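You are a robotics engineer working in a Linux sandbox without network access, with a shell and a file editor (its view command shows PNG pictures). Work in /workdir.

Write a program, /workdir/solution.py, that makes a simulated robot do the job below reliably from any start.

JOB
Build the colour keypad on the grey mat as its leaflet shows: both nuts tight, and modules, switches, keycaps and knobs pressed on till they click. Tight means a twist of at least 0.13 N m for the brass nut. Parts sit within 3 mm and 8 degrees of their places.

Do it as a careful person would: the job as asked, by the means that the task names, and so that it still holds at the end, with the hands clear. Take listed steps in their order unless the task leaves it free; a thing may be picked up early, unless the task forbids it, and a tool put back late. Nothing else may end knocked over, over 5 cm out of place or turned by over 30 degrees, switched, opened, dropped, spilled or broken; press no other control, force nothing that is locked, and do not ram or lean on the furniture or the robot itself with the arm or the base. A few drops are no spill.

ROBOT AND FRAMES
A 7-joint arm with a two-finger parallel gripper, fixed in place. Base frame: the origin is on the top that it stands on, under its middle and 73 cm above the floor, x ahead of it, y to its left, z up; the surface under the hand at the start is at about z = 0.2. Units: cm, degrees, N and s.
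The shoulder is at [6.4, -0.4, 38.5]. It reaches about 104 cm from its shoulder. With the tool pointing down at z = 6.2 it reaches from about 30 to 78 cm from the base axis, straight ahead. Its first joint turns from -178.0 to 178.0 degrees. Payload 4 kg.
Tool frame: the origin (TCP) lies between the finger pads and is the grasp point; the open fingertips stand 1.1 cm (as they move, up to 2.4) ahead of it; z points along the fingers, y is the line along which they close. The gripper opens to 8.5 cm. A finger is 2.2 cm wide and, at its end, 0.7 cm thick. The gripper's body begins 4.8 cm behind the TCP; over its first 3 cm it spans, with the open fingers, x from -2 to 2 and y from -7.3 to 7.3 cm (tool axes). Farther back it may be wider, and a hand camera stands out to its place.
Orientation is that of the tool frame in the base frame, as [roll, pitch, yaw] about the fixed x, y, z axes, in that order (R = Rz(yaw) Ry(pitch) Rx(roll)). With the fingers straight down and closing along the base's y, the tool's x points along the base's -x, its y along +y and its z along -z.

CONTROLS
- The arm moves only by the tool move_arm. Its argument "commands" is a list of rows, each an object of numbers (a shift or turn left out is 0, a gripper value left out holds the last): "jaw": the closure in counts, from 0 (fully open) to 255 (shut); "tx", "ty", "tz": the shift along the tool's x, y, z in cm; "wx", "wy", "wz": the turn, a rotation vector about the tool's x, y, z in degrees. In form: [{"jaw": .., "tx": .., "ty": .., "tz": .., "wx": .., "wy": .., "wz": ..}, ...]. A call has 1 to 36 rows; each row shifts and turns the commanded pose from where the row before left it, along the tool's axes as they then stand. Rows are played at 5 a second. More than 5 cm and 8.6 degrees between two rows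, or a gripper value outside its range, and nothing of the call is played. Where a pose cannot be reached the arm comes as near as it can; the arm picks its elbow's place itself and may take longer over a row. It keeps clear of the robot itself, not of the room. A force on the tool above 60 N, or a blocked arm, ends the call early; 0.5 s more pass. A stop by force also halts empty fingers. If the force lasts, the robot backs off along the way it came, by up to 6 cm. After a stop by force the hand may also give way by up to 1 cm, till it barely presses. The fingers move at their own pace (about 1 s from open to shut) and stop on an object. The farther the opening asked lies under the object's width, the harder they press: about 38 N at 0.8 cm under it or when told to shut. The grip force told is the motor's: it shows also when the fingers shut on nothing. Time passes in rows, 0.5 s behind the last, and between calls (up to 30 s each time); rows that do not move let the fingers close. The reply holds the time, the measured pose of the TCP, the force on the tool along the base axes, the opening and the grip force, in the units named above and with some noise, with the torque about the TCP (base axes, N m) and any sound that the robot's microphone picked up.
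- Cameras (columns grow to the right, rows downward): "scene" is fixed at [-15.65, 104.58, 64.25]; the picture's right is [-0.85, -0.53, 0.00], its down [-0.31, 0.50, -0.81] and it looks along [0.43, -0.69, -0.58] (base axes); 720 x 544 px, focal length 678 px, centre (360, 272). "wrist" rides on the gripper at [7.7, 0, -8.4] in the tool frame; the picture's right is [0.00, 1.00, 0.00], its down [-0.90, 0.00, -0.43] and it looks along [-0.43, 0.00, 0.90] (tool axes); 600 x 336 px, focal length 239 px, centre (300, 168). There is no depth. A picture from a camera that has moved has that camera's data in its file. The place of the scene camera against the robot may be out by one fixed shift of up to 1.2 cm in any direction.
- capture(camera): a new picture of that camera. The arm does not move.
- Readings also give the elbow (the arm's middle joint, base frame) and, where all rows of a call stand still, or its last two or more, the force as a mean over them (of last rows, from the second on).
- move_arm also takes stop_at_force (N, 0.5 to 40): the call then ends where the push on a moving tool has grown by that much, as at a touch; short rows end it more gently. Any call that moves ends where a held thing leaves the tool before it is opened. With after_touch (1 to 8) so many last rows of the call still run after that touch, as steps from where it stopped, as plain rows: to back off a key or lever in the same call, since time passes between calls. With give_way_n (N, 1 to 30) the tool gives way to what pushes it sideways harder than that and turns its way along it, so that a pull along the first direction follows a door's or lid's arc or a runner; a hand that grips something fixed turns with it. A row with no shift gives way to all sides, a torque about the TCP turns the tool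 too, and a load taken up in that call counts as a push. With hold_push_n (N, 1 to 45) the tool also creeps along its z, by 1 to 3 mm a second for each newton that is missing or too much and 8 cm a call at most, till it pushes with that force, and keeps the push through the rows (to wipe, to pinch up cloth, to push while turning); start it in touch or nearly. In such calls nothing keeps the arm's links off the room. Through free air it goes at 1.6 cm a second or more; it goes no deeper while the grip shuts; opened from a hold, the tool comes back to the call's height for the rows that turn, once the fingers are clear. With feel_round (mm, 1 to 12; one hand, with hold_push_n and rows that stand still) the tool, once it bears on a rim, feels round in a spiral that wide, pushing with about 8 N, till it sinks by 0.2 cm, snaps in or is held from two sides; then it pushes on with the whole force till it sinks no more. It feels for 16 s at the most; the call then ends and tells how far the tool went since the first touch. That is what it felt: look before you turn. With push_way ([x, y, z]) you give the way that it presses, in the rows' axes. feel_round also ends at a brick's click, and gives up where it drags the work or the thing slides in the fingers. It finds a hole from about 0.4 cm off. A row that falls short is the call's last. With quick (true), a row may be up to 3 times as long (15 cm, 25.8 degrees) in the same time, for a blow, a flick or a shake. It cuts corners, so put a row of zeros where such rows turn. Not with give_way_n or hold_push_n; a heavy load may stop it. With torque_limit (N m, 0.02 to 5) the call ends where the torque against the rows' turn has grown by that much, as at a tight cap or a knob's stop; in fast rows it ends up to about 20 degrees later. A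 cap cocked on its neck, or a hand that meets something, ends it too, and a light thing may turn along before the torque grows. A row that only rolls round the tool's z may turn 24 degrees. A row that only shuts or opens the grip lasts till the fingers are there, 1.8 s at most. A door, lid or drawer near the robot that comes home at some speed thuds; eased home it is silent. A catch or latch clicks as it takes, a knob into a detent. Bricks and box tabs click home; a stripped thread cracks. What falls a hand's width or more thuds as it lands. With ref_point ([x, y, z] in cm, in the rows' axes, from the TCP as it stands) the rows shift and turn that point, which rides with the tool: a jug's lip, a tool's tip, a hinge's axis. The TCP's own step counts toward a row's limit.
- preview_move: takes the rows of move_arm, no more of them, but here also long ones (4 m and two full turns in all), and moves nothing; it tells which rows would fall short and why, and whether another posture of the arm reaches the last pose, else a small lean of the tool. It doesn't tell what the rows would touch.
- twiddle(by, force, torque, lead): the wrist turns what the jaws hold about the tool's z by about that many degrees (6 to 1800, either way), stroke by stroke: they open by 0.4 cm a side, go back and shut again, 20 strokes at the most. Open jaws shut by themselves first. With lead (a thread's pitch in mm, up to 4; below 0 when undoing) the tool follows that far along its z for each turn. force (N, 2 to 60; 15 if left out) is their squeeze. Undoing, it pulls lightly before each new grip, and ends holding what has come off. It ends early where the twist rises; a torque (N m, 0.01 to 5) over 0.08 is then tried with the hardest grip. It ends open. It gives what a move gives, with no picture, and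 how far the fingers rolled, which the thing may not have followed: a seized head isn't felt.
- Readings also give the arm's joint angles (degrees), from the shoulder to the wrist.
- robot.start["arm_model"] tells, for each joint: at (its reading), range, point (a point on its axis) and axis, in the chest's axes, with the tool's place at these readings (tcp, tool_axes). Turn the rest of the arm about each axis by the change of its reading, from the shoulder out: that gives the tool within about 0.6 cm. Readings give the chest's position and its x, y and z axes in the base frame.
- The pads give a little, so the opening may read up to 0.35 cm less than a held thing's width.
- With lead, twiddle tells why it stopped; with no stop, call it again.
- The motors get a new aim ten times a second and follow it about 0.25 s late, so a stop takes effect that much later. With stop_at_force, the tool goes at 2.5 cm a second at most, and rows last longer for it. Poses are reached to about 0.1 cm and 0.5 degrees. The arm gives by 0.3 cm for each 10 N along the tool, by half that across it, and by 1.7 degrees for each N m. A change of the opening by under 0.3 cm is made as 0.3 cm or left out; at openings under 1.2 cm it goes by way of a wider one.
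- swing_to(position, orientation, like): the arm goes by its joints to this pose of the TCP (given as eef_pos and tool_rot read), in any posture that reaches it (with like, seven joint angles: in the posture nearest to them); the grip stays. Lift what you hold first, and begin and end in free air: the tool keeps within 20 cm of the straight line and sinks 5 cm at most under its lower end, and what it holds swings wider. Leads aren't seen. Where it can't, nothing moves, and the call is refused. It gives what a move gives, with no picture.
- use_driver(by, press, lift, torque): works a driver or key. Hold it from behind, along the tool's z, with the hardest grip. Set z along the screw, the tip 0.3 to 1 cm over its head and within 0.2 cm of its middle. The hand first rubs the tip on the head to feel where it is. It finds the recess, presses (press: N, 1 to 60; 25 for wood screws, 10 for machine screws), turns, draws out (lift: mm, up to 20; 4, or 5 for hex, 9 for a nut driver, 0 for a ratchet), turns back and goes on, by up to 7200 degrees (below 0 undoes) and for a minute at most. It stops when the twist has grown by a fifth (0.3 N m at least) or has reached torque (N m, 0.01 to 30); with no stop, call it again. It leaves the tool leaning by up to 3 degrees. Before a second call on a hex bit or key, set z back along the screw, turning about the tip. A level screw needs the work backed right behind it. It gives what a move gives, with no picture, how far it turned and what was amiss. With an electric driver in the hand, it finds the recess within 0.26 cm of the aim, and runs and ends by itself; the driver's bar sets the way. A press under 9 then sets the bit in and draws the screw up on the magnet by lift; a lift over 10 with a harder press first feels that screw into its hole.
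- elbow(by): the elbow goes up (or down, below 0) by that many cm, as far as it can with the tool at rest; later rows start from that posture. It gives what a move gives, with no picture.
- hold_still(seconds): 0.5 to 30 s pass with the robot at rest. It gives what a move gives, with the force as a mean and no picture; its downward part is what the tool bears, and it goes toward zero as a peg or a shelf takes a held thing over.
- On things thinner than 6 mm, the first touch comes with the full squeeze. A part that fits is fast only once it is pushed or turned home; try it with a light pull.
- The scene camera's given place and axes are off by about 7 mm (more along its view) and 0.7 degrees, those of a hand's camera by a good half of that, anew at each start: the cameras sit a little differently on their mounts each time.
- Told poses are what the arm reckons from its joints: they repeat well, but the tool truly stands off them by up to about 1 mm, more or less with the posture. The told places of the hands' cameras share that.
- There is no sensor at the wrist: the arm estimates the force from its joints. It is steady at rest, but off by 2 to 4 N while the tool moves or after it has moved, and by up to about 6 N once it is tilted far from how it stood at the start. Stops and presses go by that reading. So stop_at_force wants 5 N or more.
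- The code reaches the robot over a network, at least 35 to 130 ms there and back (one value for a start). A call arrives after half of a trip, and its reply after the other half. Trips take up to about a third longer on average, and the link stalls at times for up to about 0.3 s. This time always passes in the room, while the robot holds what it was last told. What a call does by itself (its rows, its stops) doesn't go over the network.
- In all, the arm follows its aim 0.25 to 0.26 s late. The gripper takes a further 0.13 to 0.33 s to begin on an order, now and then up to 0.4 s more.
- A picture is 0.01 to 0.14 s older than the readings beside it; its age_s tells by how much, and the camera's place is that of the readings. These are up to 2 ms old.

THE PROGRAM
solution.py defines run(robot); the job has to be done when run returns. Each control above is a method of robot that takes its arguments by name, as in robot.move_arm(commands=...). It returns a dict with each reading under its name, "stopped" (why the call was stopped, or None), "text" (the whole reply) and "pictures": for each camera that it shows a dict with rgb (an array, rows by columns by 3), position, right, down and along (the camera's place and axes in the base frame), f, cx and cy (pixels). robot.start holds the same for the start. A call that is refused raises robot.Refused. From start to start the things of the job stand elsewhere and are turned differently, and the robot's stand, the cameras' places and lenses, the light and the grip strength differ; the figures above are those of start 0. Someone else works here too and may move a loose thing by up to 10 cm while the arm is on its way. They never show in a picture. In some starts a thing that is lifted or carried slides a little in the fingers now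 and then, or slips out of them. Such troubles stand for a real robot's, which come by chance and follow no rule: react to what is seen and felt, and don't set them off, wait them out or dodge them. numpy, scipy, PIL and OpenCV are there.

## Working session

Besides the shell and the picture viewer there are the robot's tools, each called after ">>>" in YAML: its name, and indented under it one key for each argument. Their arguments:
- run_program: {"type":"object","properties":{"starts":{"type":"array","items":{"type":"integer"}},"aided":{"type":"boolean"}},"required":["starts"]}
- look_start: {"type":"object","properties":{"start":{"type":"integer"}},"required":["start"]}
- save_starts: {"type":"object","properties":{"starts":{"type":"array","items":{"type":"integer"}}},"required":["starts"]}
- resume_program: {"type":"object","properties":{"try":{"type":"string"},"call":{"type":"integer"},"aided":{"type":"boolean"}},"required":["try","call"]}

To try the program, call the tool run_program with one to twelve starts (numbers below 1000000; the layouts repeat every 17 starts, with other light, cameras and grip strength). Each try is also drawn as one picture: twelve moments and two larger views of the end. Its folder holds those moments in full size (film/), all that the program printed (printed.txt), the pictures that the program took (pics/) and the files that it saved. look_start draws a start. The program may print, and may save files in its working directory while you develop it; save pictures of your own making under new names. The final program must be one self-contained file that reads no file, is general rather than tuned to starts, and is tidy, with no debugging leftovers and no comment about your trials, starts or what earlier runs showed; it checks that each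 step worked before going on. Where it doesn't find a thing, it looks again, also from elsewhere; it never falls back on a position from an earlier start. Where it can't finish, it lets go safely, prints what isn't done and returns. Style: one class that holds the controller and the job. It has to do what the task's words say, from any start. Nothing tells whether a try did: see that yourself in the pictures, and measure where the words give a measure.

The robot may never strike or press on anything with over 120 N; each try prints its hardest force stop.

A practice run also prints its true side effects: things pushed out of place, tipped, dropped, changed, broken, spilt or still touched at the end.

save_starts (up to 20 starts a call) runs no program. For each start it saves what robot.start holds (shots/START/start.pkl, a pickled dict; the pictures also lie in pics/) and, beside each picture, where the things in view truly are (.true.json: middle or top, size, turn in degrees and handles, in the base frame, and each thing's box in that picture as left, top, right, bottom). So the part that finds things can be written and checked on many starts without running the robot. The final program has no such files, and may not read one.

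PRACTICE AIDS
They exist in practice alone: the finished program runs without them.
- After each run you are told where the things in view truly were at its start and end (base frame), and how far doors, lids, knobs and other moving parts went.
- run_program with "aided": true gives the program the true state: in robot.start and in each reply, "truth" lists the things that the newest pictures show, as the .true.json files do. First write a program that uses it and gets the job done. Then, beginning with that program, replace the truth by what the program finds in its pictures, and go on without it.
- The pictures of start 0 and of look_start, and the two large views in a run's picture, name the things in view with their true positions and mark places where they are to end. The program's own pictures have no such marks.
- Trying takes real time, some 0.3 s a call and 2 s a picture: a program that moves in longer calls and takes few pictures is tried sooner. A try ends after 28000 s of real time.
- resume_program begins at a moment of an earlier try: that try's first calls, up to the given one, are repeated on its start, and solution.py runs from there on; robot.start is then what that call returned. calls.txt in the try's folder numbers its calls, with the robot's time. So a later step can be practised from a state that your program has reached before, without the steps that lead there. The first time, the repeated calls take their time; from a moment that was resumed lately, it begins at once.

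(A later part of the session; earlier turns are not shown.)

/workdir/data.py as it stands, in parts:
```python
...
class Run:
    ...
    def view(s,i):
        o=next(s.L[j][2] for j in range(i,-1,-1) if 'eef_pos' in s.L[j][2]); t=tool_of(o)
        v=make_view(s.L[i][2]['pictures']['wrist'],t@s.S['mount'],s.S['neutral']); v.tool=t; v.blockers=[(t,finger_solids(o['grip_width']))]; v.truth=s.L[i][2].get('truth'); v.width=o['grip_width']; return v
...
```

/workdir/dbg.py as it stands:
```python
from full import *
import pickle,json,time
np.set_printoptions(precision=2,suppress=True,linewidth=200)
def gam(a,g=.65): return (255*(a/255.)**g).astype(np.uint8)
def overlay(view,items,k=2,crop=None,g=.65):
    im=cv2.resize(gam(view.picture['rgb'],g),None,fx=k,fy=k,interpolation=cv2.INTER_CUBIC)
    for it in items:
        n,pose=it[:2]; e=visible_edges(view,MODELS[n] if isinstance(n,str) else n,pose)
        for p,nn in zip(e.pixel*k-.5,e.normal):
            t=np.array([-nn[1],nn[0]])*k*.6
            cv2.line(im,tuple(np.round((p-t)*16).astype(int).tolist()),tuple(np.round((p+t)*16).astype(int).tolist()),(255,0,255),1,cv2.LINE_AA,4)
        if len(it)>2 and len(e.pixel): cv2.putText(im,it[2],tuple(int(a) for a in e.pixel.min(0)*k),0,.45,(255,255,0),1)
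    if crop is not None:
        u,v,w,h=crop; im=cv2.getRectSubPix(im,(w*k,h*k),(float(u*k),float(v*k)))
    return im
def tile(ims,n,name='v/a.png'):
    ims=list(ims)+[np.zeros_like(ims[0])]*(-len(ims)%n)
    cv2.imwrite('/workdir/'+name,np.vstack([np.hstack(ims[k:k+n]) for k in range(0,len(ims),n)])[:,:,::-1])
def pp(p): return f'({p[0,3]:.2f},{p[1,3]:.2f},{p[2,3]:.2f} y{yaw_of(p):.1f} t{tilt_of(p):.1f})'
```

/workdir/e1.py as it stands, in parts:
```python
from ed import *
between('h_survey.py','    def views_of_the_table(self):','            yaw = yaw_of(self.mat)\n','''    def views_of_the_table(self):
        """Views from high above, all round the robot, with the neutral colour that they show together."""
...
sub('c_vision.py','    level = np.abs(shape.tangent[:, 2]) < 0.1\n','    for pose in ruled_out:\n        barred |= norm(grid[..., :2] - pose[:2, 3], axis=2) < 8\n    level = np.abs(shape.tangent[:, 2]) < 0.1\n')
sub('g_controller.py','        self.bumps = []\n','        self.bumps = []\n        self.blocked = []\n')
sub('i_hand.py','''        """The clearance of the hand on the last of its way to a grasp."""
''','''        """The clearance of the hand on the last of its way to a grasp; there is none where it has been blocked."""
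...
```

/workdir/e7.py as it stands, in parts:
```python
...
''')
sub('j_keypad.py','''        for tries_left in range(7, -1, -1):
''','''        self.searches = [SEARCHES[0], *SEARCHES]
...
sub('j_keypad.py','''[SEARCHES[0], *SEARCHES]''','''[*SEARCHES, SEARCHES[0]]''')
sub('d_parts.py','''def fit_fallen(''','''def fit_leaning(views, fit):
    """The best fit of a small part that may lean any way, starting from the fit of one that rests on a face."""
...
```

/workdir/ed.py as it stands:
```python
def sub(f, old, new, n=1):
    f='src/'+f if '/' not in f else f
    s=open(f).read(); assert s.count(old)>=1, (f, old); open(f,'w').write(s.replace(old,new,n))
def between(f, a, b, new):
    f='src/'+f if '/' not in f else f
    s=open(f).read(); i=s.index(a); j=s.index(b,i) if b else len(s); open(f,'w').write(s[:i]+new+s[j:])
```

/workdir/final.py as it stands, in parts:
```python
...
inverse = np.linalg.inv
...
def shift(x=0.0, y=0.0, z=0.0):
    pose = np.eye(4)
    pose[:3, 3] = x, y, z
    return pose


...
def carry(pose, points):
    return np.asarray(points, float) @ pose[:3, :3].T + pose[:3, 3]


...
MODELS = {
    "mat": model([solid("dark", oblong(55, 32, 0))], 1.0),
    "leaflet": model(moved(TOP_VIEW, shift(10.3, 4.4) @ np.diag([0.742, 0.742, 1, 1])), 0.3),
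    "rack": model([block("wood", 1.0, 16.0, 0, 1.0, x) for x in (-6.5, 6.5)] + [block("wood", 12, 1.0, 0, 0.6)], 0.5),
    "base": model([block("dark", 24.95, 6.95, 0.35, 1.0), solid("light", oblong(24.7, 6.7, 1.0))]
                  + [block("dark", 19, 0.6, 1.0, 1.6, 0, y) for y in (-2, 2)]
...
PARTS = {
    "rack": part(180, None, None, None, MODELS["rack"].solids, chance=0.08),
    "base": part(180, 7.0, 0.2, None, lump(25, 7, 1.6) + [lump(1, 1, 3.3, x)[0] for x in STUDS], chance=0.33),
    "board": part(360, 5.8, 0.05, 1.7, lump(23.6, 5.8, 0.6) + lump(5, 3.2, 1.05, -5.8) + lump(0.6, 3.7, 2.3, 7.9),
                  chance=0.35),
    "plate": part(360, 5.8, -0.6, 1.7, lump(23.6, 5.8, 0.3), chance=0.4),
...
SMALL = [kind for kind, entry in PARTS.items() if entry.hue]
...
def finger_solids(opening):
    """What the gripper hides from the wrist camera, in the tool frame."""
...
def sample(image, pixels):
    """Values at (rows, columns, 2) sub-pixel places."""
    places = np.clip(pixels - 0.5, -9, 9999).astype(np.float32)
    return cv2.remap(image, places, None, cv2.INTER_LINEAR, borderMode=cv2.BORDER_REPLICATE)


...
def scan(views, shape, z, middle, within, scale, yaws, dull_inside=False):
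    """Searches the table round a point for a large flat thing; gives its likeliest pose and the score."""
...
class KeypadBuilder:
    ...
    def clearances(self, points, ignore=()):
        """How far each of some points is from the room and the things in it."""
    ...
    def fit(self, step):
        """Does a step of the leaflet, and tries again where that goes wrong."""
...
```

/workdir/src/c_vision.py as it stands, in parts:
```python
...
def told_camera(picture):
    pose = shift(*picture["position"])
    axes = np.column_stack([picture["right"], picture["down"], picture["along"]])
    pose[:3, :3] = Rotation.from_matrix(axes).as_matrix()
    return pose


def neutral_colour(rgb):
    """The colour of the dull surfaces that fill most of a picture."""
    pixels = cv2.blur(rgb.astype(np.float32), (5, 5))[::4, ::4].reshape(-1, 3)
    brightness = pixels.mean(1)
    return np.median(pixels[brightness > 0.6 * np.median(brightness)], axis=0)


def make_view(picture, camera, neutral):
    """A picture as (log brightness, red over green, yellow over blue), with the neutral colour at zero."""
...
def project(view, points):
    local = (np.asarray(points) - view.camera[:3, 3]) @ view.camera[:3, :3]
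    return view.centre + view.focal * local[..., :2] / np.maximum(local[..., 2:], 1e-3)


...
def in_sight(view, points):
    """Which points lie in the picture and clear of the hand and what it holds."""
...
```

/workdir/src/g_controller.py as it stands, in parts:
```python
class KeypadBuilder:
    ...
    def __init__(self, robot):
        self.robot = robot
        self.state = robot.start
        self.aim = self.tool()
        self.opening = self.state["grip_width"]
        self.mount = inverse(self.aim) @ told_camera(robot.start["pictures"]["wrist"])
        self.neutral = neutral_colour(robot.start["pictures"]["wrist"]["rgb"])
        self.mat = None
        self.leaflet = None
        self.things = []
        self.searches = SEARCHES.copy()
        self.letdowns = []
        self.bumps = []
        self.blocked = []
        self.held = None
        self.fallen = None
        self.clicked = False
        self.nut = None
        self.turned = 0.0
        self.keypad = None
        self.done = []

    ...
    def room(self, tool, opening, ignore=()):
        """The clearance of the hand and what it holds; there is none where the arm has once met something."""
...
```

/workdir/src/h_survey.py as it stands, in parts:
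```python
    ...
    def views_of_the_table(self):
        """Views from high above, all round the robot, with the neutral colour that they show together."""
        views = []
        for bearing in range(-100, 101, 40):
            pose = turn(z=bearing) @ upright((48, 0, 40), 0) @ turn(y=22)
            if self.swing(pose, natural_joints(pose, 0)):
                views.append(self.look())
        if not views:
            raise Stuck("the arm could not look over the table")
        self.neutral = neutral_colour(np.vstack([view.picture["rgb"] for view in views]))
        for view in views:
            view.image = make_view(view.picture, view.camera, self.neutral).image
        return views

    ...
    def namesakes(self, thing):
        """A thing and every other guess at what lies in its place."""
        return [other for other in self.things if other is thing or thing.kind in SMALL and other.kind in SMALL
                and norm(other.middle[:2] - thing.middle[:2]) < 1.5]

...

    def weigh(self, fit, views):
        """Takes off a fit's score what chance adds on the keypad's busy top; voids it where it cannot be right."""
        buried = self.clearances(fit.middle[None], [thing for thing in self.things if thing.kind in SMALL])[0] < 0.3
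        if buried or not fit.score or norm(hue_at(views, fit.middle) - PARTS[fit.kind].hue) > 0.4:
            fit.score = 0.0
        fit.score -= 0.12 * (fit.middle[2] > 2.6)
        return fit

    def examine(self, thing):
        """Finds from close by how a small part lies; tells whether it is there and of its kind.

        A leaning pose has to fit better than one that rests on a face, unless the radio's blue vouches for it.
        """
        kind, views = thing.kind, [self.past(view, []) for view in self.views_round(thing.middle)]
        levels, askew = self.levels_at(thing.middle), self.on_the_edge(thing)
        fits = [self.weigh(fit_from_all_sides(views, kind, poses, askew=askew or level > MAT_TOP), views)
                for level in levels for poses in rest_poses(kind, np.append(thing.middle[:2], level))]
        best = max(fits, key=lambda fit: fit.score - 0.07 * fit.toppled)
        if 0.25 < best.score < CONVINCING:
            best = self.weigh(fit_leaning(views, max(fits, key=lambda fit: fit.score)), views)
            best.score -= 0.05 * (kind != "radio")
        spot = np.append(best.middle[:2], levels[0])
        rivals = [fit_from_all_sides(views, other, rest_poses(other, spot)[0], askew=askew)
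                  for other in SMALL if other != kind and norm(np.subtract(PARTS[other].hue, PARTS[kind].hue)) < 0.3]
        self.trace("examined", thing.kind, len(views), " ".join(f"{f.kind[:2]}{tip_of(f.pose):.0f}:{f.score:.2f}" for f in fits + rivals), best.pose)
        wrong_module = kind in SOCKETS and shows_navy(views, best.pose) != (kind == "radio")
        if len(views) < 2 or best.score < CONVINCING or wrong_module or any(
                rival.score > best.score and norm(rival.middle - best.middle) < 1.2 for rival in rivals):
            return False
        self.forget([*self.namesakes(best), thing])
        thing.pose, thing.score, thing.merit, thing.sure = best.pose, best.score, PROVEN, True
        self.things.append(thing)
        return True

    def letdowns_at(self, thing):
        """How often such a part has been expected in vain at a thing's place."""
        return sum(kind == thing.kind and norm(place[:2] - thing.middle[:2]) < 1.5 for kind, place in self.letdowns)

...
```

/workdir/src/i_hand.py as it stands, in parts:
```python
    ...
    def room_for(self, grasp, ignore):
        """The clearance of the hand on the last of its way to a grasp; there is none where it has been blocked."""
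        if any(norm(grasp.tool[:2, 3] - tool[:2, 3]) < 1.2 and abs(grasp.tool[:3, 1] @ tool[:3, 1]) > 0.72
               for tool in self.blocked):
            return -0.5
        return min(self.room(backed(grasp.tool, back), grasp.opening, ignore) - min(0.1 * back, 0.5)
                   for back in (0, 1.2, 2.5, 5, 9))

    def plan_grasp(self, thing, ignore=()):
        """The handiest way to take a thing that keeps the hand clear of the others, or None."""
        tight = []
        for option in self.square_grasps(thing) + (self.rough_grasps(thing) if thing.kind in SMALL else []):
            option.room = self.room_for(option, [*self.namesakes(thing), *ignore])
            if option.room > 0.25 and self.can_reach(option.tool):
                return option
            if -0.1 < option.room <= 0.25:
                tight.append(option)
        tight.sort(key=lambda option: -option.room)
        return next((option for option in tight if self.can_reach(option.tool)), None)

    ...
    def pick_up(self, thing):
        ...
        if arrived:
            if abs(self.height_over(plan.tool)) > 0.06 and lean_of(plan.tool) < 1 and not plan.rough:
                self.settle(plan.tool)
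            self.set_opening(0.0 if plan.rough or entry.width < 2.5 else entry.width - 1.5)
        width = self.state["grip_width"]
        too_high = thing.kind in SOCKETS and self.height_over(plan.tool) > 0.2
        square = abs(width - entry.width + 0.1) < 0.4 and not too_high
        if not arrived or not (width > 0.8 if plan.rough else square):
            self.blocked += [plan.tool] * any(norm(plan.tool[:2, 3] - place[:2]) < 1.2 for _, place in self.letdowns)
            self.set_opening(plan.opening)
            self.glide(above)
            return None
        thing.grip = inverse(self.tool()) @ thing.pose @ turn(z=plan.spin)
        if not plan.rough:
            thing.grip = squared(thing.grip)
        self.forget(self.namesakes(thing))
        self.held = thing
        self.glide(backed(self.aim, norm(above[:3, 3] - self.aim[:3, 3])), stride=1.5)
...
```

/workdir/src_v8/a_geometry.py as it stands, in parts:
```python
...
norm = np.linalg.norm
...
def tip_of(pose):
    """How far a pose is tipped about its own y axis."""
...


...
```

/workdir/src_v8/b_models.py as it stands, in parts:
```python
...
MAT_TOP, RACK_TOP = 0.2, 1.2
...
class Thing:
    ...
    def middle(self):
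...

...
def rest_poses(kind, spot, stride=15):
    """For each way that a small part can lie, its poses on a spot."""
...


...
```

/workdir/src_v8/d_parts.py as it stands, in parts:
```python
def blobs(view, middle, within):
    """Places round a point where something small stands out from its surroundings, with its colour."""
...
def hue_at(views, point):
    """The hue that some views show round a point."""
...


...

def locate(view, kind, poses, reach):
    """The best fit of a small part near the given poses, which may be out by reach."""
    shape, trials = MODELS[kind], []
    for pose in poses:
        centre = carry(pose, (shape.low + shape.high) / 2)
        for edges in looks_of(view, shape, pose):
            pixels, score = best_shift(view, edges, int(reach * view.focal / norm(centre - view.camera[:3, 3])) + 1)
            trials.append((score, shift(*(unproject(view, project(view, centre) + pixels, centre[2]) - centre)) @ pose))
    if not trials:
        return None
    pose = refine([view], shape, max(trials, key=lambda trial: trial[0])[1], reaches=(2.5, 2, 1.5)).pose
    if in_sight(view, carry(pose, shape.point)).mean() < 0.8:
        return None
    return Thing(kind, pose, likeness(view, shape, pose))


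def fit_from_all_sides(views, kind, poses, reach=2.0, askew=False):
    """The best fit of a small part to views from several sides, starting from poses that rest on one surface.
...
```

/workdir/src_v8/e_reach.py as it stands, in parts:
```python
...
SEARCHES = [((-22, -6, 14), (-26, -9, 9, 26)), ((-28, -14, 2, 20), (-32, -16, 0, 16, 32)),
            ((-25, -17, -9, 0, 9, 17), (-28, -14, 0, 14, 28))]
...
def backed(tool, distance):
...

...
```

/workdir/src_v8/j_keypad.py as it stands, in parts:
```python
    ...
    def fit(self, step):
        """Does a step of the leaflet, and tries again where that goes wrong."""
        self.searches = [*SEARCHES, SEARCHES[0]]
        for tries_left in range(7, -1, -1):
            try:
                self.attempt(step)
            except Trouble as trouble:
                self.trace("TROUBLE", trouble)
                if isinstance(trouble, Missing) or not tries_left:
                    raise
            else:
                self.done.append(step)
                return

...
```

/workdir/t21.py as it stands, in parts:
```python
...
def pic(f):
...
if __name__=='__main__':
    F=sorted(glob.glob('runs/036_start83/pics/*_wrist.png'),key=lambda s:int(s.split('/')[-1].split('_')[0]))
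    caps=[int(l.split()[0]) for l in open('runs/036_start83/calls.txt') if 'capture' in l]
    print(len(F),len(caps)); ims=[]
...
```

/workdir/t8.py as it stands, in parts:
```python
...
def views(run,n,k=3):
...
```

```bash
cd /workdir && cat > e2.py <<'E'
from ed import *
sub('h_survey.py','''            view.image = make_view(view.picture, view.camera, self.neutral).image
''','''            vars(view).update(vars(make_view(view.picture, view.camera, self.neutral)), blockers=view.blockers)
''')
between('i_hand.py','        """The clearance of the hand on the last of its way to a grasp;','    def plan_grasp','''        """The clearance of the hand on the last of its way to a grasp; there is none where such a grasp has failed."""
        failed = any(norm(grasp.tool[:2, 3] - tool[:2, 3]) < 1.2 and abs(grasp.tool[:3, 1] @ tool[:3, 1]) > 0.72
                     for tool in self.failed_grasps)
        return min(0.0 if failed else np.inf, *(self.room(backed(grasp.tool, back), grasp.opening, ignore)
                                                - min(0.1 * back, 0.5) for back in (0, 1.2, 2.5, 5, 9)))

''')
sub('i_hand.py','''            self.blocked += [plan.tool] * any(norm(plan.tool[:2, 3] - place[:2]) < 1.2 for _, place in self.letdowns)
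''','''            if not arrived or self.letdowns_at(thing):
                self.failed_grasps.append(plan.tool)
''')
sub('g_controller.py','self.blocked = []','self.failed_grasps = []')
sub('j_keypad.py','        self.searches = [*SEARCHES, SEARCHES[0]]\n','        self.searches, self.failed_grasps = [*SEARCHES, SEARCHES[0]], []\n')
E
python3 e2.py && ./build.sh; sed -n 225,320p src/j_keypad.py
cat > t23.py <<'E'
from t21 import *
F=sorted(glob.glob('runs/036_start83/pics/*_wrist.png'),key=lambda s:int(s.split('/')[-1].split('_')[0]))
caps=[int(l.split()[0]) for l in open('runs/036_start83/calls.txt') if 'capture' in l]
D={n:f for n,f in zip(caps,F[1:])}
print([n for n in caps if n>425 and n<530])
V={}
for n in caps:
    if 425<n<530:
        p=pic(D[n]); V[n]=make_view(p,told_camera(p),neutral_colour(p['rgb']))
ims=[]
for n,v in V.items():
    if not in_sight(v,np.array([[20.5,24,1.]]))[0]: continue
    u=project(v,np.array([20.5,24,1.])); 
    ms=blobs(v,np.array([20.5,24,1.]),6)
    print(n,np.round(v.camera[:3,3],0),[(np.round(m.point[:2],1).tolist(),np.round(m.colour,2).tolist()) for m in ms])
    im=cv2.resize(cv2.getRectSubPix(gam(v.picture['rgb']),(120,120),tuple(map(float,u))),(240,240),interpolation=cv2.INTER_CUBIC); cv2.putText(im,str(n),(5,20),0,.7,(255,255,0),2); ims.append(im)
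tile(ims,6)
E
OMP_NUM_THREADS=1 python3 t23.py
```

```text
            if not self.held:
                self.set_opening(max(self.state["grip_width"], 3.1))
                self.glide(backed(self.aim, 4))

    def press_on(self, step):
        """Presses a part home till it clicks."""
        goal, self.clicked = self.line_up(step), False
        self.close_in(shift(z=-0.1) @ goal, 5.0, 0.08)
        self.trace("touch", self.height_over(goal))
        pushes = [{"hold_push_n": 22}, {"hold_push_n": 30}, {"hold_push_n": 26, "feel_round": 3}]
        for options in pushes[::-1] if self.height_over(goal) > 0.33 else pushes:
            if not self.clicked:
                self.play([self.aim] * 6, **options)
                self.trace("pressed", self.clicked, self.height_over(goal))
        self.play([self.aim] * 3, hold_push_n=2)
        if not self.clicked:
            raise Trouble(f"the {step.kind} did not click home")
        self.release()

    def attempt(self, step):
        if self.fallen:
            self.look_for_fallen()
        self.empty_hand()
        self.lay_out_keypad()
        if step.kind == "base":
            self.measure_keypad()
            if self.keypad.pose[:3, 0] @ self.mat[:3, 0] < 0:
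                self.keypad.pose = self.keypad.pose @ turn(z=180)
            return
        if not self.nut:
            self.fetch(step.kind)
        {"board": self.lay_on, "plate": self.lay_on, "nut": self.screw_on}.get(step.kind, self.press_on)(step)
        self.keypad.bulk = self.keypad.bulk + moved(PARTS[step.kind].bulk, step.seat)

    def fit(self, step):
        """Does a step of the leaflet, and tries again where that goes wrong."""
        self.searches, self.failed_grasps = [*SEARCHES, SEARCHES[0]], []
        for tries_left in range(7, -1, -1):
            try:
                self.attempt(step)
            except Trouble as trouble:
                self.trace("TROUBLE", trouble)
                if isinstance(trouble, Missing) or not tries_left:
                    raise
            else:
                self.done.append(step)
                return

    def withdraw(self):
        """Lets go of anything still held, on the table if need be, and takes the hand clear."""
        with suppress(Trouble):
            self.empty_hand()
        with suppress(Trouble):
            if self.held:
                self.close_in(shift(z=-self.aim[2, 3]) @ self.aim, 6.0)
                self.release()
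        with suppress(Trouble):
            self.rise_to(HOVER + 12)

    def trace(self, *values):
        pass

    def build(self):
        try:
            self.take_stock()
            self.keypad = self.find("base")
            for step in STEPS:
                self.fit(step)
                if step.kind == "plate":
                    self.look_under_the_parts()
        except Trouble as trouble:
            print(f"Stopped: {trouble}. Not done: {', '.join(step.kind for step in STEPS[len(self.done):])}.")
        self.withdraw()
[427, 438, 441, 444, 446, 449, 452, 458, 466, 470, 473, 478, 483, 487, 493, 497, 501, 504, 509, 513, 519, 523, 527]
427 [27. 29. 16.] [([16.7, 19.7], [-0.71, 0.02, 0.04]), ([21.8, 21.3], [0.16, 0.02, 0.02]), ([21.7, 25.3], [0.24, 0.01, -0.0])]
438 [14. 26. 22.] [([23.7, 24.8], [-1.13, 0.02, 0.01]), ([21.3, 25.2], [0.19, 0.01, -0.01])]
441 [28. 30. 21.] [([24.0, 24.7], [-1.18, 0.01, -0.01]), ([21.7, 25.2], [0.19, -0.02, -0.07])]
444 [29. 16. 22.] [([24.0, 24.2], [-1.05, 0.01, 0.01]), ([21.7, 24.7], [-0.34, 0.02, 0.01]), ([20.0, 29.7], [-0.99, 0.01, -0.0])]
446 [28. 19. 17.] [([23.8, 24.5], [-1.19, 0.01, 0.01]), ([21.8, 24.8], [-0.59, 0.01, 0.01]), ([20.2, 29.5], [-1.08, 0.0, -0.01])]
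449 [28. 30. 17.] [([24.0, 24.8], [-1.13, 0.02, 0.01]), ([21.8, 25.3], [-0.45, 0.02, 0.02])]
452 [17. 27. 17.] [([23.7, 24.7], [-1.11, 0.02, 0.01]), ([21.3, 25.2], [0.4, 0.02, -0.0])]
458 [26. 31. 17.] [([22.0, 20.0], [-0.86, 0.02, 0.03]), ([15.8, 24.2], [-1.04, 0.02, 0.03]), ([24.2, 25.0], [-1.12, 0.02, 0.02]), ([21.7, 25.2], [0.65, 0.03, 0.03])]
466 [23. 28. 24.] [([24.0, 24.7], [-0.93, 0.01, 0.01]), ([21.7, 25.0], [0.83, 0.0, -0.02])]
470 [23. 28. 24.] [([23.8, 24.7], [-0.76, 0.02, 0.01]), ([21.5, 25.2], [1.01, 0.01, -0.02])]
473 [17. 27. 17.] [([23.7, 24.7], [-1.11, 0.02, 0.01]), ([21.3, 25.3], [0.4, 0.02, -0.0])]
478 [28. 31. 17.] [([24.0, 24.7], [-1.18, 0.02, 0.02]), ([21.8, 25.3], [-0.41, 0.02, 0.02])]
483 [28. 19. 17.] [([23.7, 24.5], [-1.18, 0.02, 0.01]), ([21.8, 24.8], [-0.62, 0.01, 0.01]), ([20.2, 29.5], [-1.05, 0.0, -0.01])]
487 [26. 31. 17.] [([21.5, 20.0], [-0.84, 0.02, 0.02]), ([16.5, 24.0], [-0.75, 0.03, 0.04]), ([24.2, 24.8], [-1.15, 0.02, 0.01]), ([21.7, 25.2], [0.56, 0.03, 0.03])]
493 [23. 28. 24.] [([24.0, 24.7], [-0.97, 0.01, 0.0]), ([21.7, 25.0], [0.83, -0.01, -0.03])]
497 [23. 28. 24.] [([23.8, 24.7], [-0.74, 0.02, 0.01]), ([21.5, 25.2], [1.0, 0.01, -0.01])]
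501 [17. 27. 17.] [([23.7, 24.7], [-1.11, 0.02, 0.0]), ([21.3, 25.3], [0.31, 0.02, -0.0])]
504 [28. 30. 17.] [([24.0, 24.7], [-1.18, 0.01, 0.01]), ([21.8, 25.3], [-0.49, 0.02, 0.02])]
509 [28. 19. 17.] [([23.7, 24.5], [-1.19, 0.02, 0.01]), ([21.8, 24.8], [-0.63, 0.02, 0.02]), ([20.2, 29.5], [-1.08, 0.0, -0.01])]
513 [26. 32. 17.] [([22.2, 20.0], [-0.87, 0.02, 0.03]), ([16.8, 23.5], [-0.77, 0.02, 0.03]), ([24.2, 25.0], [-1.12, 0.01, 0.01]), ([21.5, 25.2], [0.73, 0.03, 0.03])]
519 [23. 28. 24.] [([24.0, 24.7], [-0.96, 0.01, 0.01]), ([21.7, 25.0], [0.83, -0.01, -0.03])]
523 [23. 28. 24.] [([23.8, 24.7], [-0.73, 0.02, 0.01]), ([21.5, 25.2], [0.99, 0.01, -0.01])]
527 [17. 27. 17.] [([23.7, 24.7], [-1.11, 0.02, 0.01]), ([21.3, 25.3], [0.33, 0.02, -0.0])]
```

View /workdir/v/a.png

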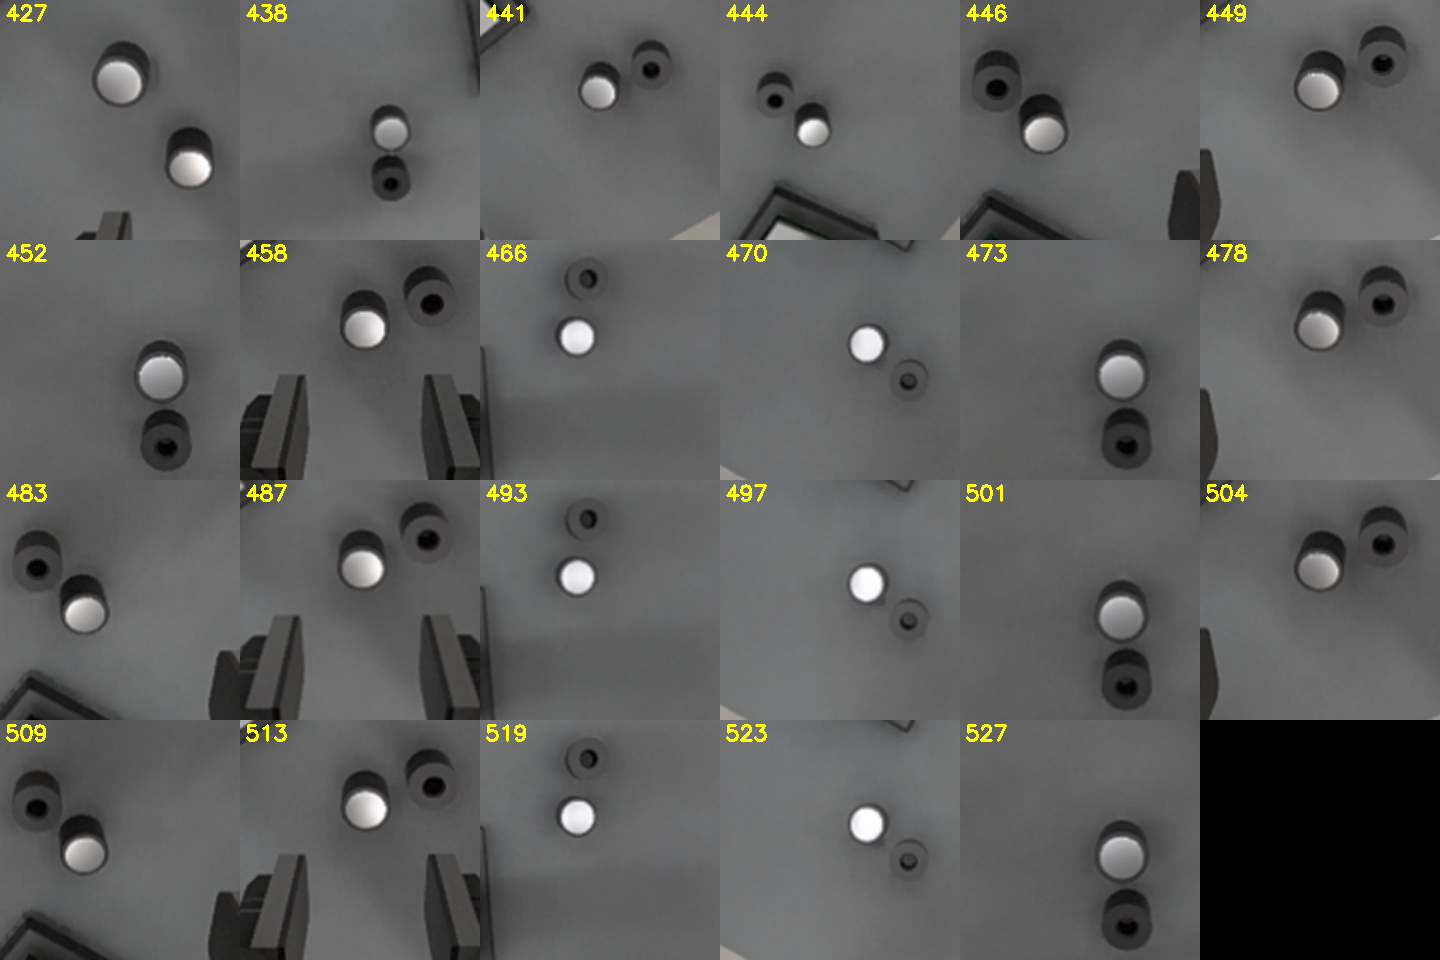

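```bash
cd /workdir && cat > t24.py <<'E'
from t21 import *
F=sorted(glob.glob('runs/036_start83/pics/*_wrist.png'),key=lambda s:int(s.split('/')[-1].split('_')[0]))
caps=[int(l.split()[0]) for l in open('runs/036_start83/calls.txt') if 'capture' in l]
D={n:f for n,f in zip(caps,F[1:])}
def view(n):
    p=pic(D[n]); return make_view(p,told_camera(p),neutral_colour(p['rgb']))
for ns in ((438,441,444),(446,449,452)):
  V=[view(n) for n in ns]
  for reach in (2.0,1.2,0.8):
    print(ns,reach,[(round(tip_of(f.pose)),round(f.score,2),np.round(f.middle[:2],1).tolist()) for poses in rest_poses('knob',np.array([23.9,24.7,MAT_TOP])) for f in [fit_from_all_sides(V,'knob',poses,reach)]])
E
OMP_NUM_THREADS=1 python3 t24.py; sed -n 425,456p runs/036_start83/calls.txt | tr '\n' ';'
```

```text
(438, 441, 444) 2.0 [(0, np.float64(0.42), [21.4, 25.2]), (48, np.float64(0.37), [21.4, 25.4]), (91, np.float64(0.41), [21.5, 25.0]), (-180, np.float64(0.48), [24.1, 24.7])]
(438, 441, 444) 1.2 [(0, np.float64(0.33), [24.1, 24.7]), (39, np.float64(0.33), [23.9, 24.7]), (91, np.float64(0.34), [24.0, 24.7]), (-180, np.float64(0.48), [24.1, 24.7])]
(438, 441, 444) 0.8 [(0, np.float64(0.33), [24.1, 24.7]), (39, np.float64(0.33), [23.9, 24.7]), (91, np.float64(0.34), [24.0, 24.7]), (-180, np.float64(0.48), [24.1, 24.7])]
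(446, 449, 452) 2.0 [(0, np.float64(0.42), [21.6, 25.2]), (48, np.float64(0.27), [21.7, 24.8]), (86, np.float64(0.29), [23.7, 24.8]), (180, np.float64(0.47), [23.8, 24.7])]
(446, 449, 452) 1.2 [(0, np.float64(0.37), [23.8, 24.7]), (49, np.float64(0.26), [24.1, 24.7]), (86, np.float64(0.29), [23.7, 24.8]), (180, np.float64(0.47), [23.8, 24.7])]
(446, 449, 452) 0.8 [(0, np.float64(0.37), [23.8, 24.7]), (49, np.float64(0.26), [24.1, 24.7]), (86, np.float64(0.29), [23.7, 24.8]), (180, np.float64(0.47), [23.8, 24.7])]
425 1099.0 s move_arm;426 1099.8 s swing_to;427 1099.9 s capture;428 1102.9 s move_arm;429 1104.8 s move_arm;430 1106.2 s move_arm;431 1107.6 s move_arm;432 1108.1 s move_arm;433 1110.2 s hold_still;434 1111.2 s move_arm;435 1113.5 s move_arm;436 1115.9 s move_arm;437 1118.2 s move_arm;438 1118.3 s capture;439 1120.8 s move_arm;440 1123.1 s move_arm;441 1123.3 s capture;442 1125.8 s move_arm;443 1128.2 s move_arm;444 1128.3 s capture;445 1135.1 s move_arm;446 1135.3 s capture;447 1137.6 s move_arm;448 1139.8 s move_arm;449 1139.9 s capture;450 1142.2 s move_arm;451 1144.5 s move_arm;452 1144.7 s capture;453 1147.2 s move_arm;454 1150.3 s swing_to;455 1152.3 s move_arm;456 1154.5 s move_arm;
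```

```bash
cd /workdir && cat > e3.py <<'E'
from ed import *
sub('d_parts.py','def locate(view','''def shows_light_top(views, pose):
    """Whether an upright knob at a pose shows its light top in one of some views."""
    top = carry(pose, [(0, 0, MODELS["knob"].high[2])])
    return any(sample(view.image, project(view, top)[None])[0, 0, 0] > -0.25 for view in views)


def locate(view''')
between('h_survey.py','    def weigh(self','    def examine','''    def weigh(self, fit, views, neighbours=()):
        """Takes off a fit's score what chance adds on the keypad's busy top; voids it where it cannot be right."""
        buried = self.clearances(fit.middle[None], [thing for thing in self.things if thing.kind in SMALL])[0] < 0.3
        taken = any(norm(fit.middle - other.middle) < 0.8 for other in neighbours)
        dark = fit.kind == "knob" and not fit.toppled and not shows_light_top(views, fit.pose)
        if buried or taken or dark or not fit.score or norm(hue_at(views, fit.middle) - PARTS[fit.kind].hue) > 0.4:
            fit.score = 0.0
        fit.score -= 0.12 * (fit.middle[2] > 2.6)
        return fit

''')
sub('h_survey.py','''        fits = [self.weigh(fit_from_all_sides(views, kind, poses, askew=askew or level > MAT_TOP), views)
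''','''        others = [other for other in self.things if other.plain and other.sure and other not in self.namesakes(thing)]
        reach = 1.2 if any(norm(other.middle - thing.middle) < 3.5 for other in others) else 2.0
        fits = [self.weigh(fit_from_all_sides(views, kind, poses, reach, askew or level > MAT_TOP), views, others)
''')
sub('h_survey.py','key=lambda fit: fit.score)), views)','key=lambda fit: fit.score)), views, others)')
E
python3 e3.py && ./build.sh; cat >> t24.py <<'E'
  for q in ((21.6,25.2),(23.9,24.7)):
    f=fit_from_all_sides(V,'knob',rest_poses('knob',np.array([*q,MAT_TOP]))[0],0.8); top=carry(f.pose,[(0,0,MODELS['knob'].high[2])])
    print(q,f.score,shows_light_top(V,f.pose),[round(float(sample(v.image,project(v,top)[None])[0,0,0]),2) for v in V])
E
OMP_NUM_THREADS=1 python3 t24.py | grep -v "^((\|441, 444)\|449, 452)"
cat > t25.py <<'E'
from t21 import *
R='runs/036_start96/pics/'
P=[pic(R+f'{k:03d}_wrist.png') for k in (8,10,13,15,18)]
n=neutral_colour(np.vstack([q['rgb'] for q in P])); V=[]
w0=pic(R+'000_wrist.png')
for q in P:
    v=make_view(q,told_camera(q),n); 
    mount=shift(7.7,0,-8.4); mount[:3,:3]=np.column_stack([[0,1,0],[-.903,0,-.43],[-.43,0,.903]])
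    v.blockers=[(v.camera@inverse(mount),finger_solids(8.5))]; V.append(v)
tried=[]
for _ in range(3):
    f=scan(V,MODELS['mat'],MAT_TOP,(15,0),65,1.5,range(180),True,tried); tried.append(f.pose); print(f.score,pp(f.pose))
E
OMP_NUM_THREADS=1 python3 t25.py; python3 make_final.py && python3 -c "import final" && cp final.py solution.py && cp final.py final_v3.py; awk 'length>120' solution.py | head; python3 -m pyflakes solution.py 2>/dev/null
```

```text
(21.6, 25.2) 0.4858612715091279 True [0.06, 0.22, 0.74]
(23.9, 24.7) 0.32572993779551246 False [-1.13, -1.4, -1.04]
(21.6, 25.2) 0.44412706167963395 True [0.3, 0.11, 0.25]
(23.9, 24.7) 0.3659216661188558 False [-0.87, -1.2, -1.43]
0.3247576214916099 (33.00,-30.67,0.20 y-0.0 t0.0)
0.19293660062214554 (3.00,-54.00,0.20 y179.0 t0.0)
0.17172497446965396 (-8.33,-42.67,0.20 y90.0 t0.0)
2067 lines
```

>>> run_program:
  starts: [96,83]

```text
start 96: the program ran to its end; ended at 1333 s after 563 calls; force stops 0; side effects: none; picture: runs/037_start96/film.png
truly, at the start (base frame, cm): keypad base middle [33.6, -14.8, 1.8], turned 39.0 degrees; keypad board middle [33.0, -32.1, 2.4], turned 180.0 degrees; switch plate middle [33.0, -41.4, 1.4], turned 180.0 degrees; brass nut middle [50.3, -14.7, 0.8], turned 51.0 degrees; brass nut middle [54.1, -35.6, 0.9], turned -7.0 degrees; radio module middle [57.8, -14.9, 0.9], turned -56.0 degrees; screen module middle [59.0, -33.0, 0.9], turned 59.0 degrees; key switch middle [52.3, -40.3, 1.1], turned -42.0 degrees; key switch middle [54.1, -31.7, 1.1], turned 42.0 degrees; key switch middle [47.3, -41.6, 1.1], turned 102.0 degrees; key switch middle [18.3, -33.8, 1.1], turned 14.0 degrees; key switch middle [50.0, -34.4, 1.1], turned -170.0 degrees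; key switch middle [48.8, -24.2, 1.1], turned 114.0 degrees; red keycap middle [6.5, -26.9, 0.8], turned 162.0 degrees; green keycap middle [9.2, -22.1, 0.8], turned -31.0 degrees; blue keycap middle [9.2, -44.9, 0.8], turned 175.0 degrees
truly, at the end (base frame, cm): keypad base middle [42.0, -22.6, 1.9], turned 0.0 degrees; keypad board middle [42.0, -22.6, 2.9], turned 179.0 degrees; switch plate middle [41.9, -22.7, 2.5], turned 179.0 degrees; brass nut middle [31.2, -22.6, 3.4], turned 27.0 degrees; brass nut middle [52.8, -22.7, 3.4], turned -64.0 degrees; radio module middle [49.5, -22.7, 2.9], turned 180.0 degrees; screen module middle [46.0, -22.6, 2.9], turned 180.0 degrees; key switch middle [37.1, -24.2, 3.1], turned 90.0 degrees; red keycap middle [42.7, -24.2, 4.1], turned -91.0 degrees; green keycap middle [39.9, -24.2, 4.1], turned 90.0 degrees; blue keycap middle [37.1, -24.2, 4.1], turned -91.0 degrees; yellow keycap middle [42.8, -21.1, 4.1], turned 179.0 degrees; white keycap middle [40.0, -21.1, 4.1], turned 179.0 degrees; purple keycap middle [37.2, -21.1, 4.1], turned 179.0 degrees; black knob middle [34.1, -24.1, 3.8], turned 51.0 degrees; black knob middle [34.1, -21.0, 3.8], turned -138.0 degrees

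start 83: the program ran to its end; ended at 1198 s after 494 calls; force stops 0; side effects: none; picture: runs/037_start83/film.png
truly, at the start (base frame, cm): keypad base middle [10.0, 40.9, 1.8], turned 25.0 degrees; keypad board middle [27.1, 43.0, 2.4], turned -90.0 degrees; switch plate middle [36.4, 43.0, 1.4], turned -90.0 degrees; brass nut middle [18.3, 67.7, 0.9], turned -28.0 degrees; brass nut middle [21.1, 56.6, 0.9], turned -36.0 degrees; radio module middle [11.7, 66.9, 0.9], turned 96.0 degrees; screen module middle [15.5, 61.3, 0.9], turned -107.0 degrees; key switch middle [15.4, 54.3, 1.1], turned 61.0 degrees; key switch middle [26.2, 65.7, 1.1], turned 133.0 degrees; key switch middle [38.4, 62.4, 1.1], turned -157.0 degrees; key switch middle [38.2, 58.3, 1.1], turned -172.0 degrees; key switch middle [33.1, 68.6, 1.1], turned -69.0 degrees; key switch middle [11.7, 54.8, 1.1], turned 83.0 degrees; red keycap middle [17.2, 20.4, 0.8], turned -13.0 degrees; green keycap middle [34.8, 21.4, 0.8], turned 91.0 degrees; blue keycap middle [14.0, 25.3, 0.8], turned -155.0 degrees
truly, at the end (base frame, cm): keypad base middle [18.1, 42.0, 1.9], turned 91.0 degrees; keypad board middle [18.1, 42.1, 2.9], turned -89.0 degrees; switch plate middle [18.2, 42.1, 2.5], turned -89.0 degrees; brass nut middle [18.2, 31.2, 3.4], turned -64.0 degrees; brass nut middle [18.0, 52.8, 3.4], turned -55.0 degrees; radio module middle [18.1, 49.6, 2.9], turned -89.0 degrees; screen module middle [18.1, 46.2, 2.9], turned -89.0 degrees; key switch middle [19.7, 42.9, 3.1], turned 91.0 degrees; key switch middle [19.7, 40.1, 3.1], turned -179.0 degrees; key switch middle [16.6, 42.9, 3.1], turned -89.0 degrees; key switch middle [16.6, 40.1, 3.1],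 turned -179.0 degrees; key switch middle [16.7, 37.3, 3.1], turned -89.0 degrees; key switch middle [19.8, 37.3, 3.1], turned 91.0 degrees; red keycap middle [19.7, 42.9, 4.1], turned 1.0 degrees; green keycap middle [19.7, 40.1, 4.1], turned -180.0 degrees; blue keycap middle [19.8, 37.3, 4.1], turned -180.0 degrees
```

```bash
cd /workdir && for d in runs/029* runs/030* runs/031* runs/034* runs/035* runs/036* runs/037*; do echo $d $(stat -c '%y' $d/film.png 2>/dev/null | cut -c12-19) $(ls -tr --time-style=full-iso -l $d/pics | awk 'NR==2{print $7}' | cut -c1-8) $(ls -t --time-style=full-iso -l $d/pics | awk 'NR==2{print $7}' | cut -c1-8) $(wc -l < $d/calls.txt) $(ls $d/pics | wc -l); done; stat -c '%y %n' final_v2.py final_v3.py; cat runs/037*/printed.txt; uptime; ps aux --sort=-%cpu | head -4
```

```text
runs/029_start55 00:00:00 00:00:00 00:00:00 517 172
runs/029_start58 00:00:00 00:00:00 00:00:00 543 188
runs/029_start66 00:00:00 00:00:00 00:00:00 517 174
runs/030_start7 00:00:00 00:00:00 00:00:00 88 78
runs/031_start67 00:00:00 00:00:00 00:00:00 491 156
runs/031_start68 00:00:00 00:00:00 00:00:00 591 216
runs/031_start69 00:00:00 00:00:00 00:00:00 581 200
runs/031_start70 00:00:00 00:00:00 00:00:00 556 192
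runs/031_start71 00:00:00 00:00:00 00:00:00 539 178
runs/031_start73 00:00:00 00:00:00 00:00:00 524 186
runs/031_start74 00:00:00 00:00:00 00:00:00 498 168
runs/031_start76 00:00:00 00:00:00 00:00:00 501 172
runs/031_start78 00:00:00 00:00:00 00:00:00 612 222
runs/031_start79 00:00:00 00:00:00 00:00:00 1205 626
runs/031_start80 00:00:00 00:00:00 00:00:00 559 180
runs/031_start82 00:00:00 00:00:00 00:00:00 561 188
runs/034_start76 00:00:00 163 0
runs/035_start76 00:00:00 00:00:00 00:00:00 228 52
runs/036_start83 00:00:00 00:00:00 00:00:00 771 298
runs/036_start96 00:00:00 00:00:00 00:00:00 17 22
runs/036_start97 00:00:00 00:00:00 00:00:00 564 180
runs/036_start98 00:00:00 00:00:00 00:00:00 562 190
runs/037_start83 00:00:00 00:00:00 00:00:00 494 158
runs/037_start96 00:00:00 00:00:00 00:00:00 562 192
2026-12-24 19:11:09.901576933 +0000 final_v2.py
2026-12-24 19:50:25.259543952 +0000 final_v3.py
 20:23:47 up 22:10,  0 users,  load average: 0.14, 0.07, 0.08
USER       PID %CPU %MEM    VSZ   RSS TTY      STAT START   TIME COMMAND
agent    11659  7.3  0.0   5740  3004 ?        S    20:23   0:00 bash /dev/fd/3
root        51  0.7  0.0      0     0 ?        S    Dec23  10:19 [kswapd0]
ls: cannot access 'runs/034_start76/pics': No such file or directory
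ls: cannot access 'runs/034_start76/pics': No such file or directory
```

View /workdir/runs/037_start83/film.png

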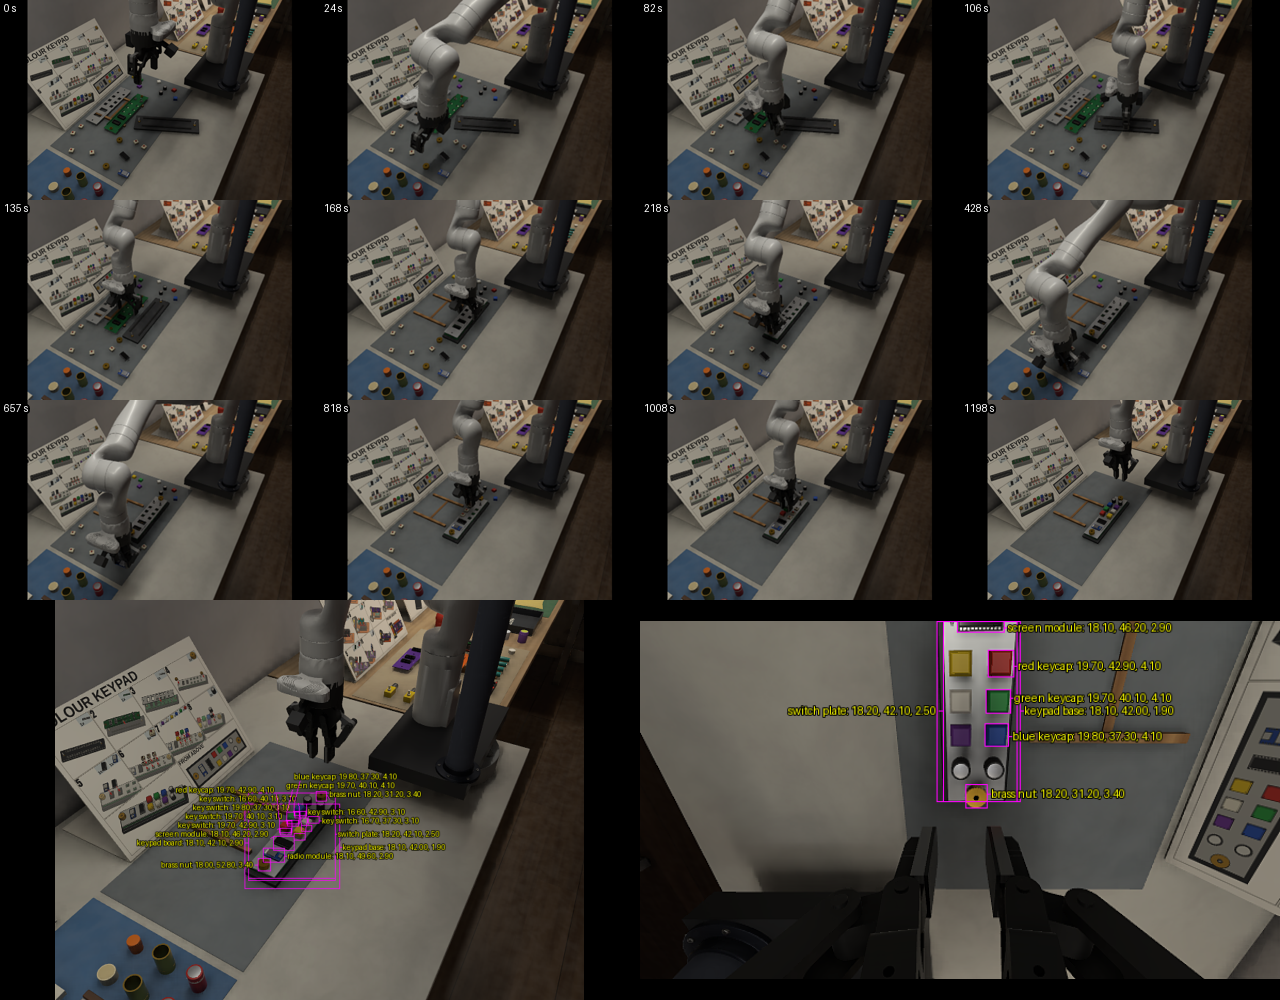

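```bash
cd /tmp/bash_jobs.$UID && python3 - <<'E'
import os,time,re
J=sorted((os.stat(d+'/pid').st_mtime,d) for d in os.listdir('.') if os.path.exists(d+'/pid'))
for (a,d),(b,e) in zip(J,J[1:]):
    if b-a>600:
        print(time.strftime('%d %H:%M',time.gmtime(a)),round((b-a)/60),'min',sorted(set(re.findall(r'0\d\d_start\d+',open(e+'/stdout',errors='ignore').read())))[:3])
E
cd /workdir; ls runs | cut -c1-3 | uniq -c | tail -22 | tr '\n' ';'
```

```text
24 09:47 637 min []
      1 016;      1 017;      2 018;      8 019;      1 020;      1 021;      1 022;      2 023;      4 024;      4 025;      6 026;      8 027;      2 028;      3 029;      1 030;     12 031;      4 032;      4 033;      1 034;      1 035;      4 036;      2 037;
```

```bash
cd /workdir; find . /tmp -maxdepth 2 -newermt '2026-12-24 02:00' -not -path './runs/*' -not -path '/tmp/bash_jobs*' -type f -printf '%TH:%TM %p\n' 2>/dev/null | sort | awk '{split($1,a,":"); m=a[1]*60+a[2]; if(m-p>12) print "   gap",m-p,"after",l,"before",$0; p=m; l=$0}'; stat -c '%z %w %n' runs/031_start67/film.png runs/031_start82/film.png runs/036*/film.png runs/037*/film.png runs/029*/film.png runs/030*/film.png; stat -c '%w %n' runs/031* runs/036* runs/037*
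```

```text
   gap 123 after  before 02:03 ./src_v1/a_geometry.py
   gap 32 after 02:04 ./src/z_run.py before 02:36 ./t1.py
   gap 33 after 02:41 ./o2 before 03:14 ./lg.sh
   gap 15 after 03:36 ./t2.py before 03:51 ./p6.py
   gap 43 after 04:19 ./t7.py before 05:02 ./tr.sh
   gap 145 after 05:16 ./t11.py before 07:41 ./data.py
   gap 23 after 07:44 ./__pycache__/exp10.cpython-313.pyc before 08:07 ./make_final.py
   gap 22 after 08:07 ./stub_exp.py before 08:29 ./__pycache__/exp11.cpython-313.pyc
   gap 74 after 08:44 ./__pycache__/dev.cpython-313.pyc before 09:58 ./t13.py
   gap 119 after 10:06 ./t15.py before 12:05 ./t12.py
   gap 404 after 12:14 ./__pycache__/exp9.cpython-313.pyc before 18:58 ./e7.py
   gap 35 after 19:11 ./src/b_models.py before 19:46 ./t21.py
   gap 33 after 19:50 ./t25.py before 20:23 /tmp/.kept.list
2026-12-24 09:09:44.531303535 +0000 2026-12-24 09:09:44.531303535 +0000 runs/031_start67/film.png
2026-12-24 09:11:02.599306389 +0000 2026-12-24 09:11:02.599306389 +0000 runs/031_start82/film.png
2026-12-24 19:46:00.708698844 +0000 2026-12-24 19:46:00.708698844 +0000 runs/036_start83/film.png
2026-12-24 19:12:14.508624788 +0000 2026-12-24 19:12:14.504624788 +0000 runs/036_start96/film.png
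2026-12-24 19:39:22.736684298 +0000 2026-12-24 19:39:22.736684298 +0000 runs/036_start97/film.png
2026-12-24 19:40:24.116686542 +0000 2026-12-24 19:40:24.116686542 +0000 runs/036_start98/film.png
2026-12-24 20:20:44.264774996 +0000 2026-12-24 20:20:44.264774996 +0000 runs/037_start83/film.png
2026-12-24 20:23:24.376780848 +0000 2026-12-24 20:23:24.376780848 +0000 runs/037_start96/film.png
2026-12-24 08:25:45.811207092 +0000 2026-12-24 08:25:45.811207092 +0000 runs/029_start55/film.png
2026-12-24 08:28:39.031213423 +0000 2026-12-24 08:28:39.031213423 +0000 runs/029_start58/film.png
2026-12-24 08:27:02.171209883 +0000 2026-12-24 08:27:02.171209883 +0000 runs/029_start66/film.png
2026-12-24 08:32:11.607221193 +0000 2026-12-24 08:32:11.607221193 +0000 runs/030_start7/film.png
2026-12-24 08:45:04.795249452 +0000 runs/031_start67
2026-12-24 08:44:21.807247881 +0000 runs/031_start68
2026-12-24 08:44:43.787248684 +0000 runs/031_start69
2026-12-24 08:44:20.859247846 +0000 runs/031_start70
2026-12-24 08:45:08.455249586 +0000 runs/031_start71
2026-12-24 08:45:09.563249627 +0000 runs/031_start73
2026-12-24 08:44:45.739248756 +0000 runs/031_start74
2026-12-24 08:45:06.079249499 +0000 runs/031_start76
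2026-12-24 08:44:21.935247886 +0000 runs/031_start78
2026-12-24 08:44:42.079248622 +0000 runs/031_start79
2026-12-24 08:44:18.663247766 +0000 runs/031_start80
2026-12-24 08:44:42.499248637 +0000 runs/031_start82
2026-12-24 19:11:43.744623664 +0000 runs/036_start83
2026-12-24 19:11:46.376623760 +0000 runs/036_start96
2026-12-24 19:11:47.088623786 +0000 runs/036_start97
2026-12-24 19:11:45.176623716 +0000 runs/036_start98
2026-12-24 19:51:27.616710792 +0000 runs/037_start83
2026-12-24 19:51:27.208710777 +0000 runs/037_start96
```

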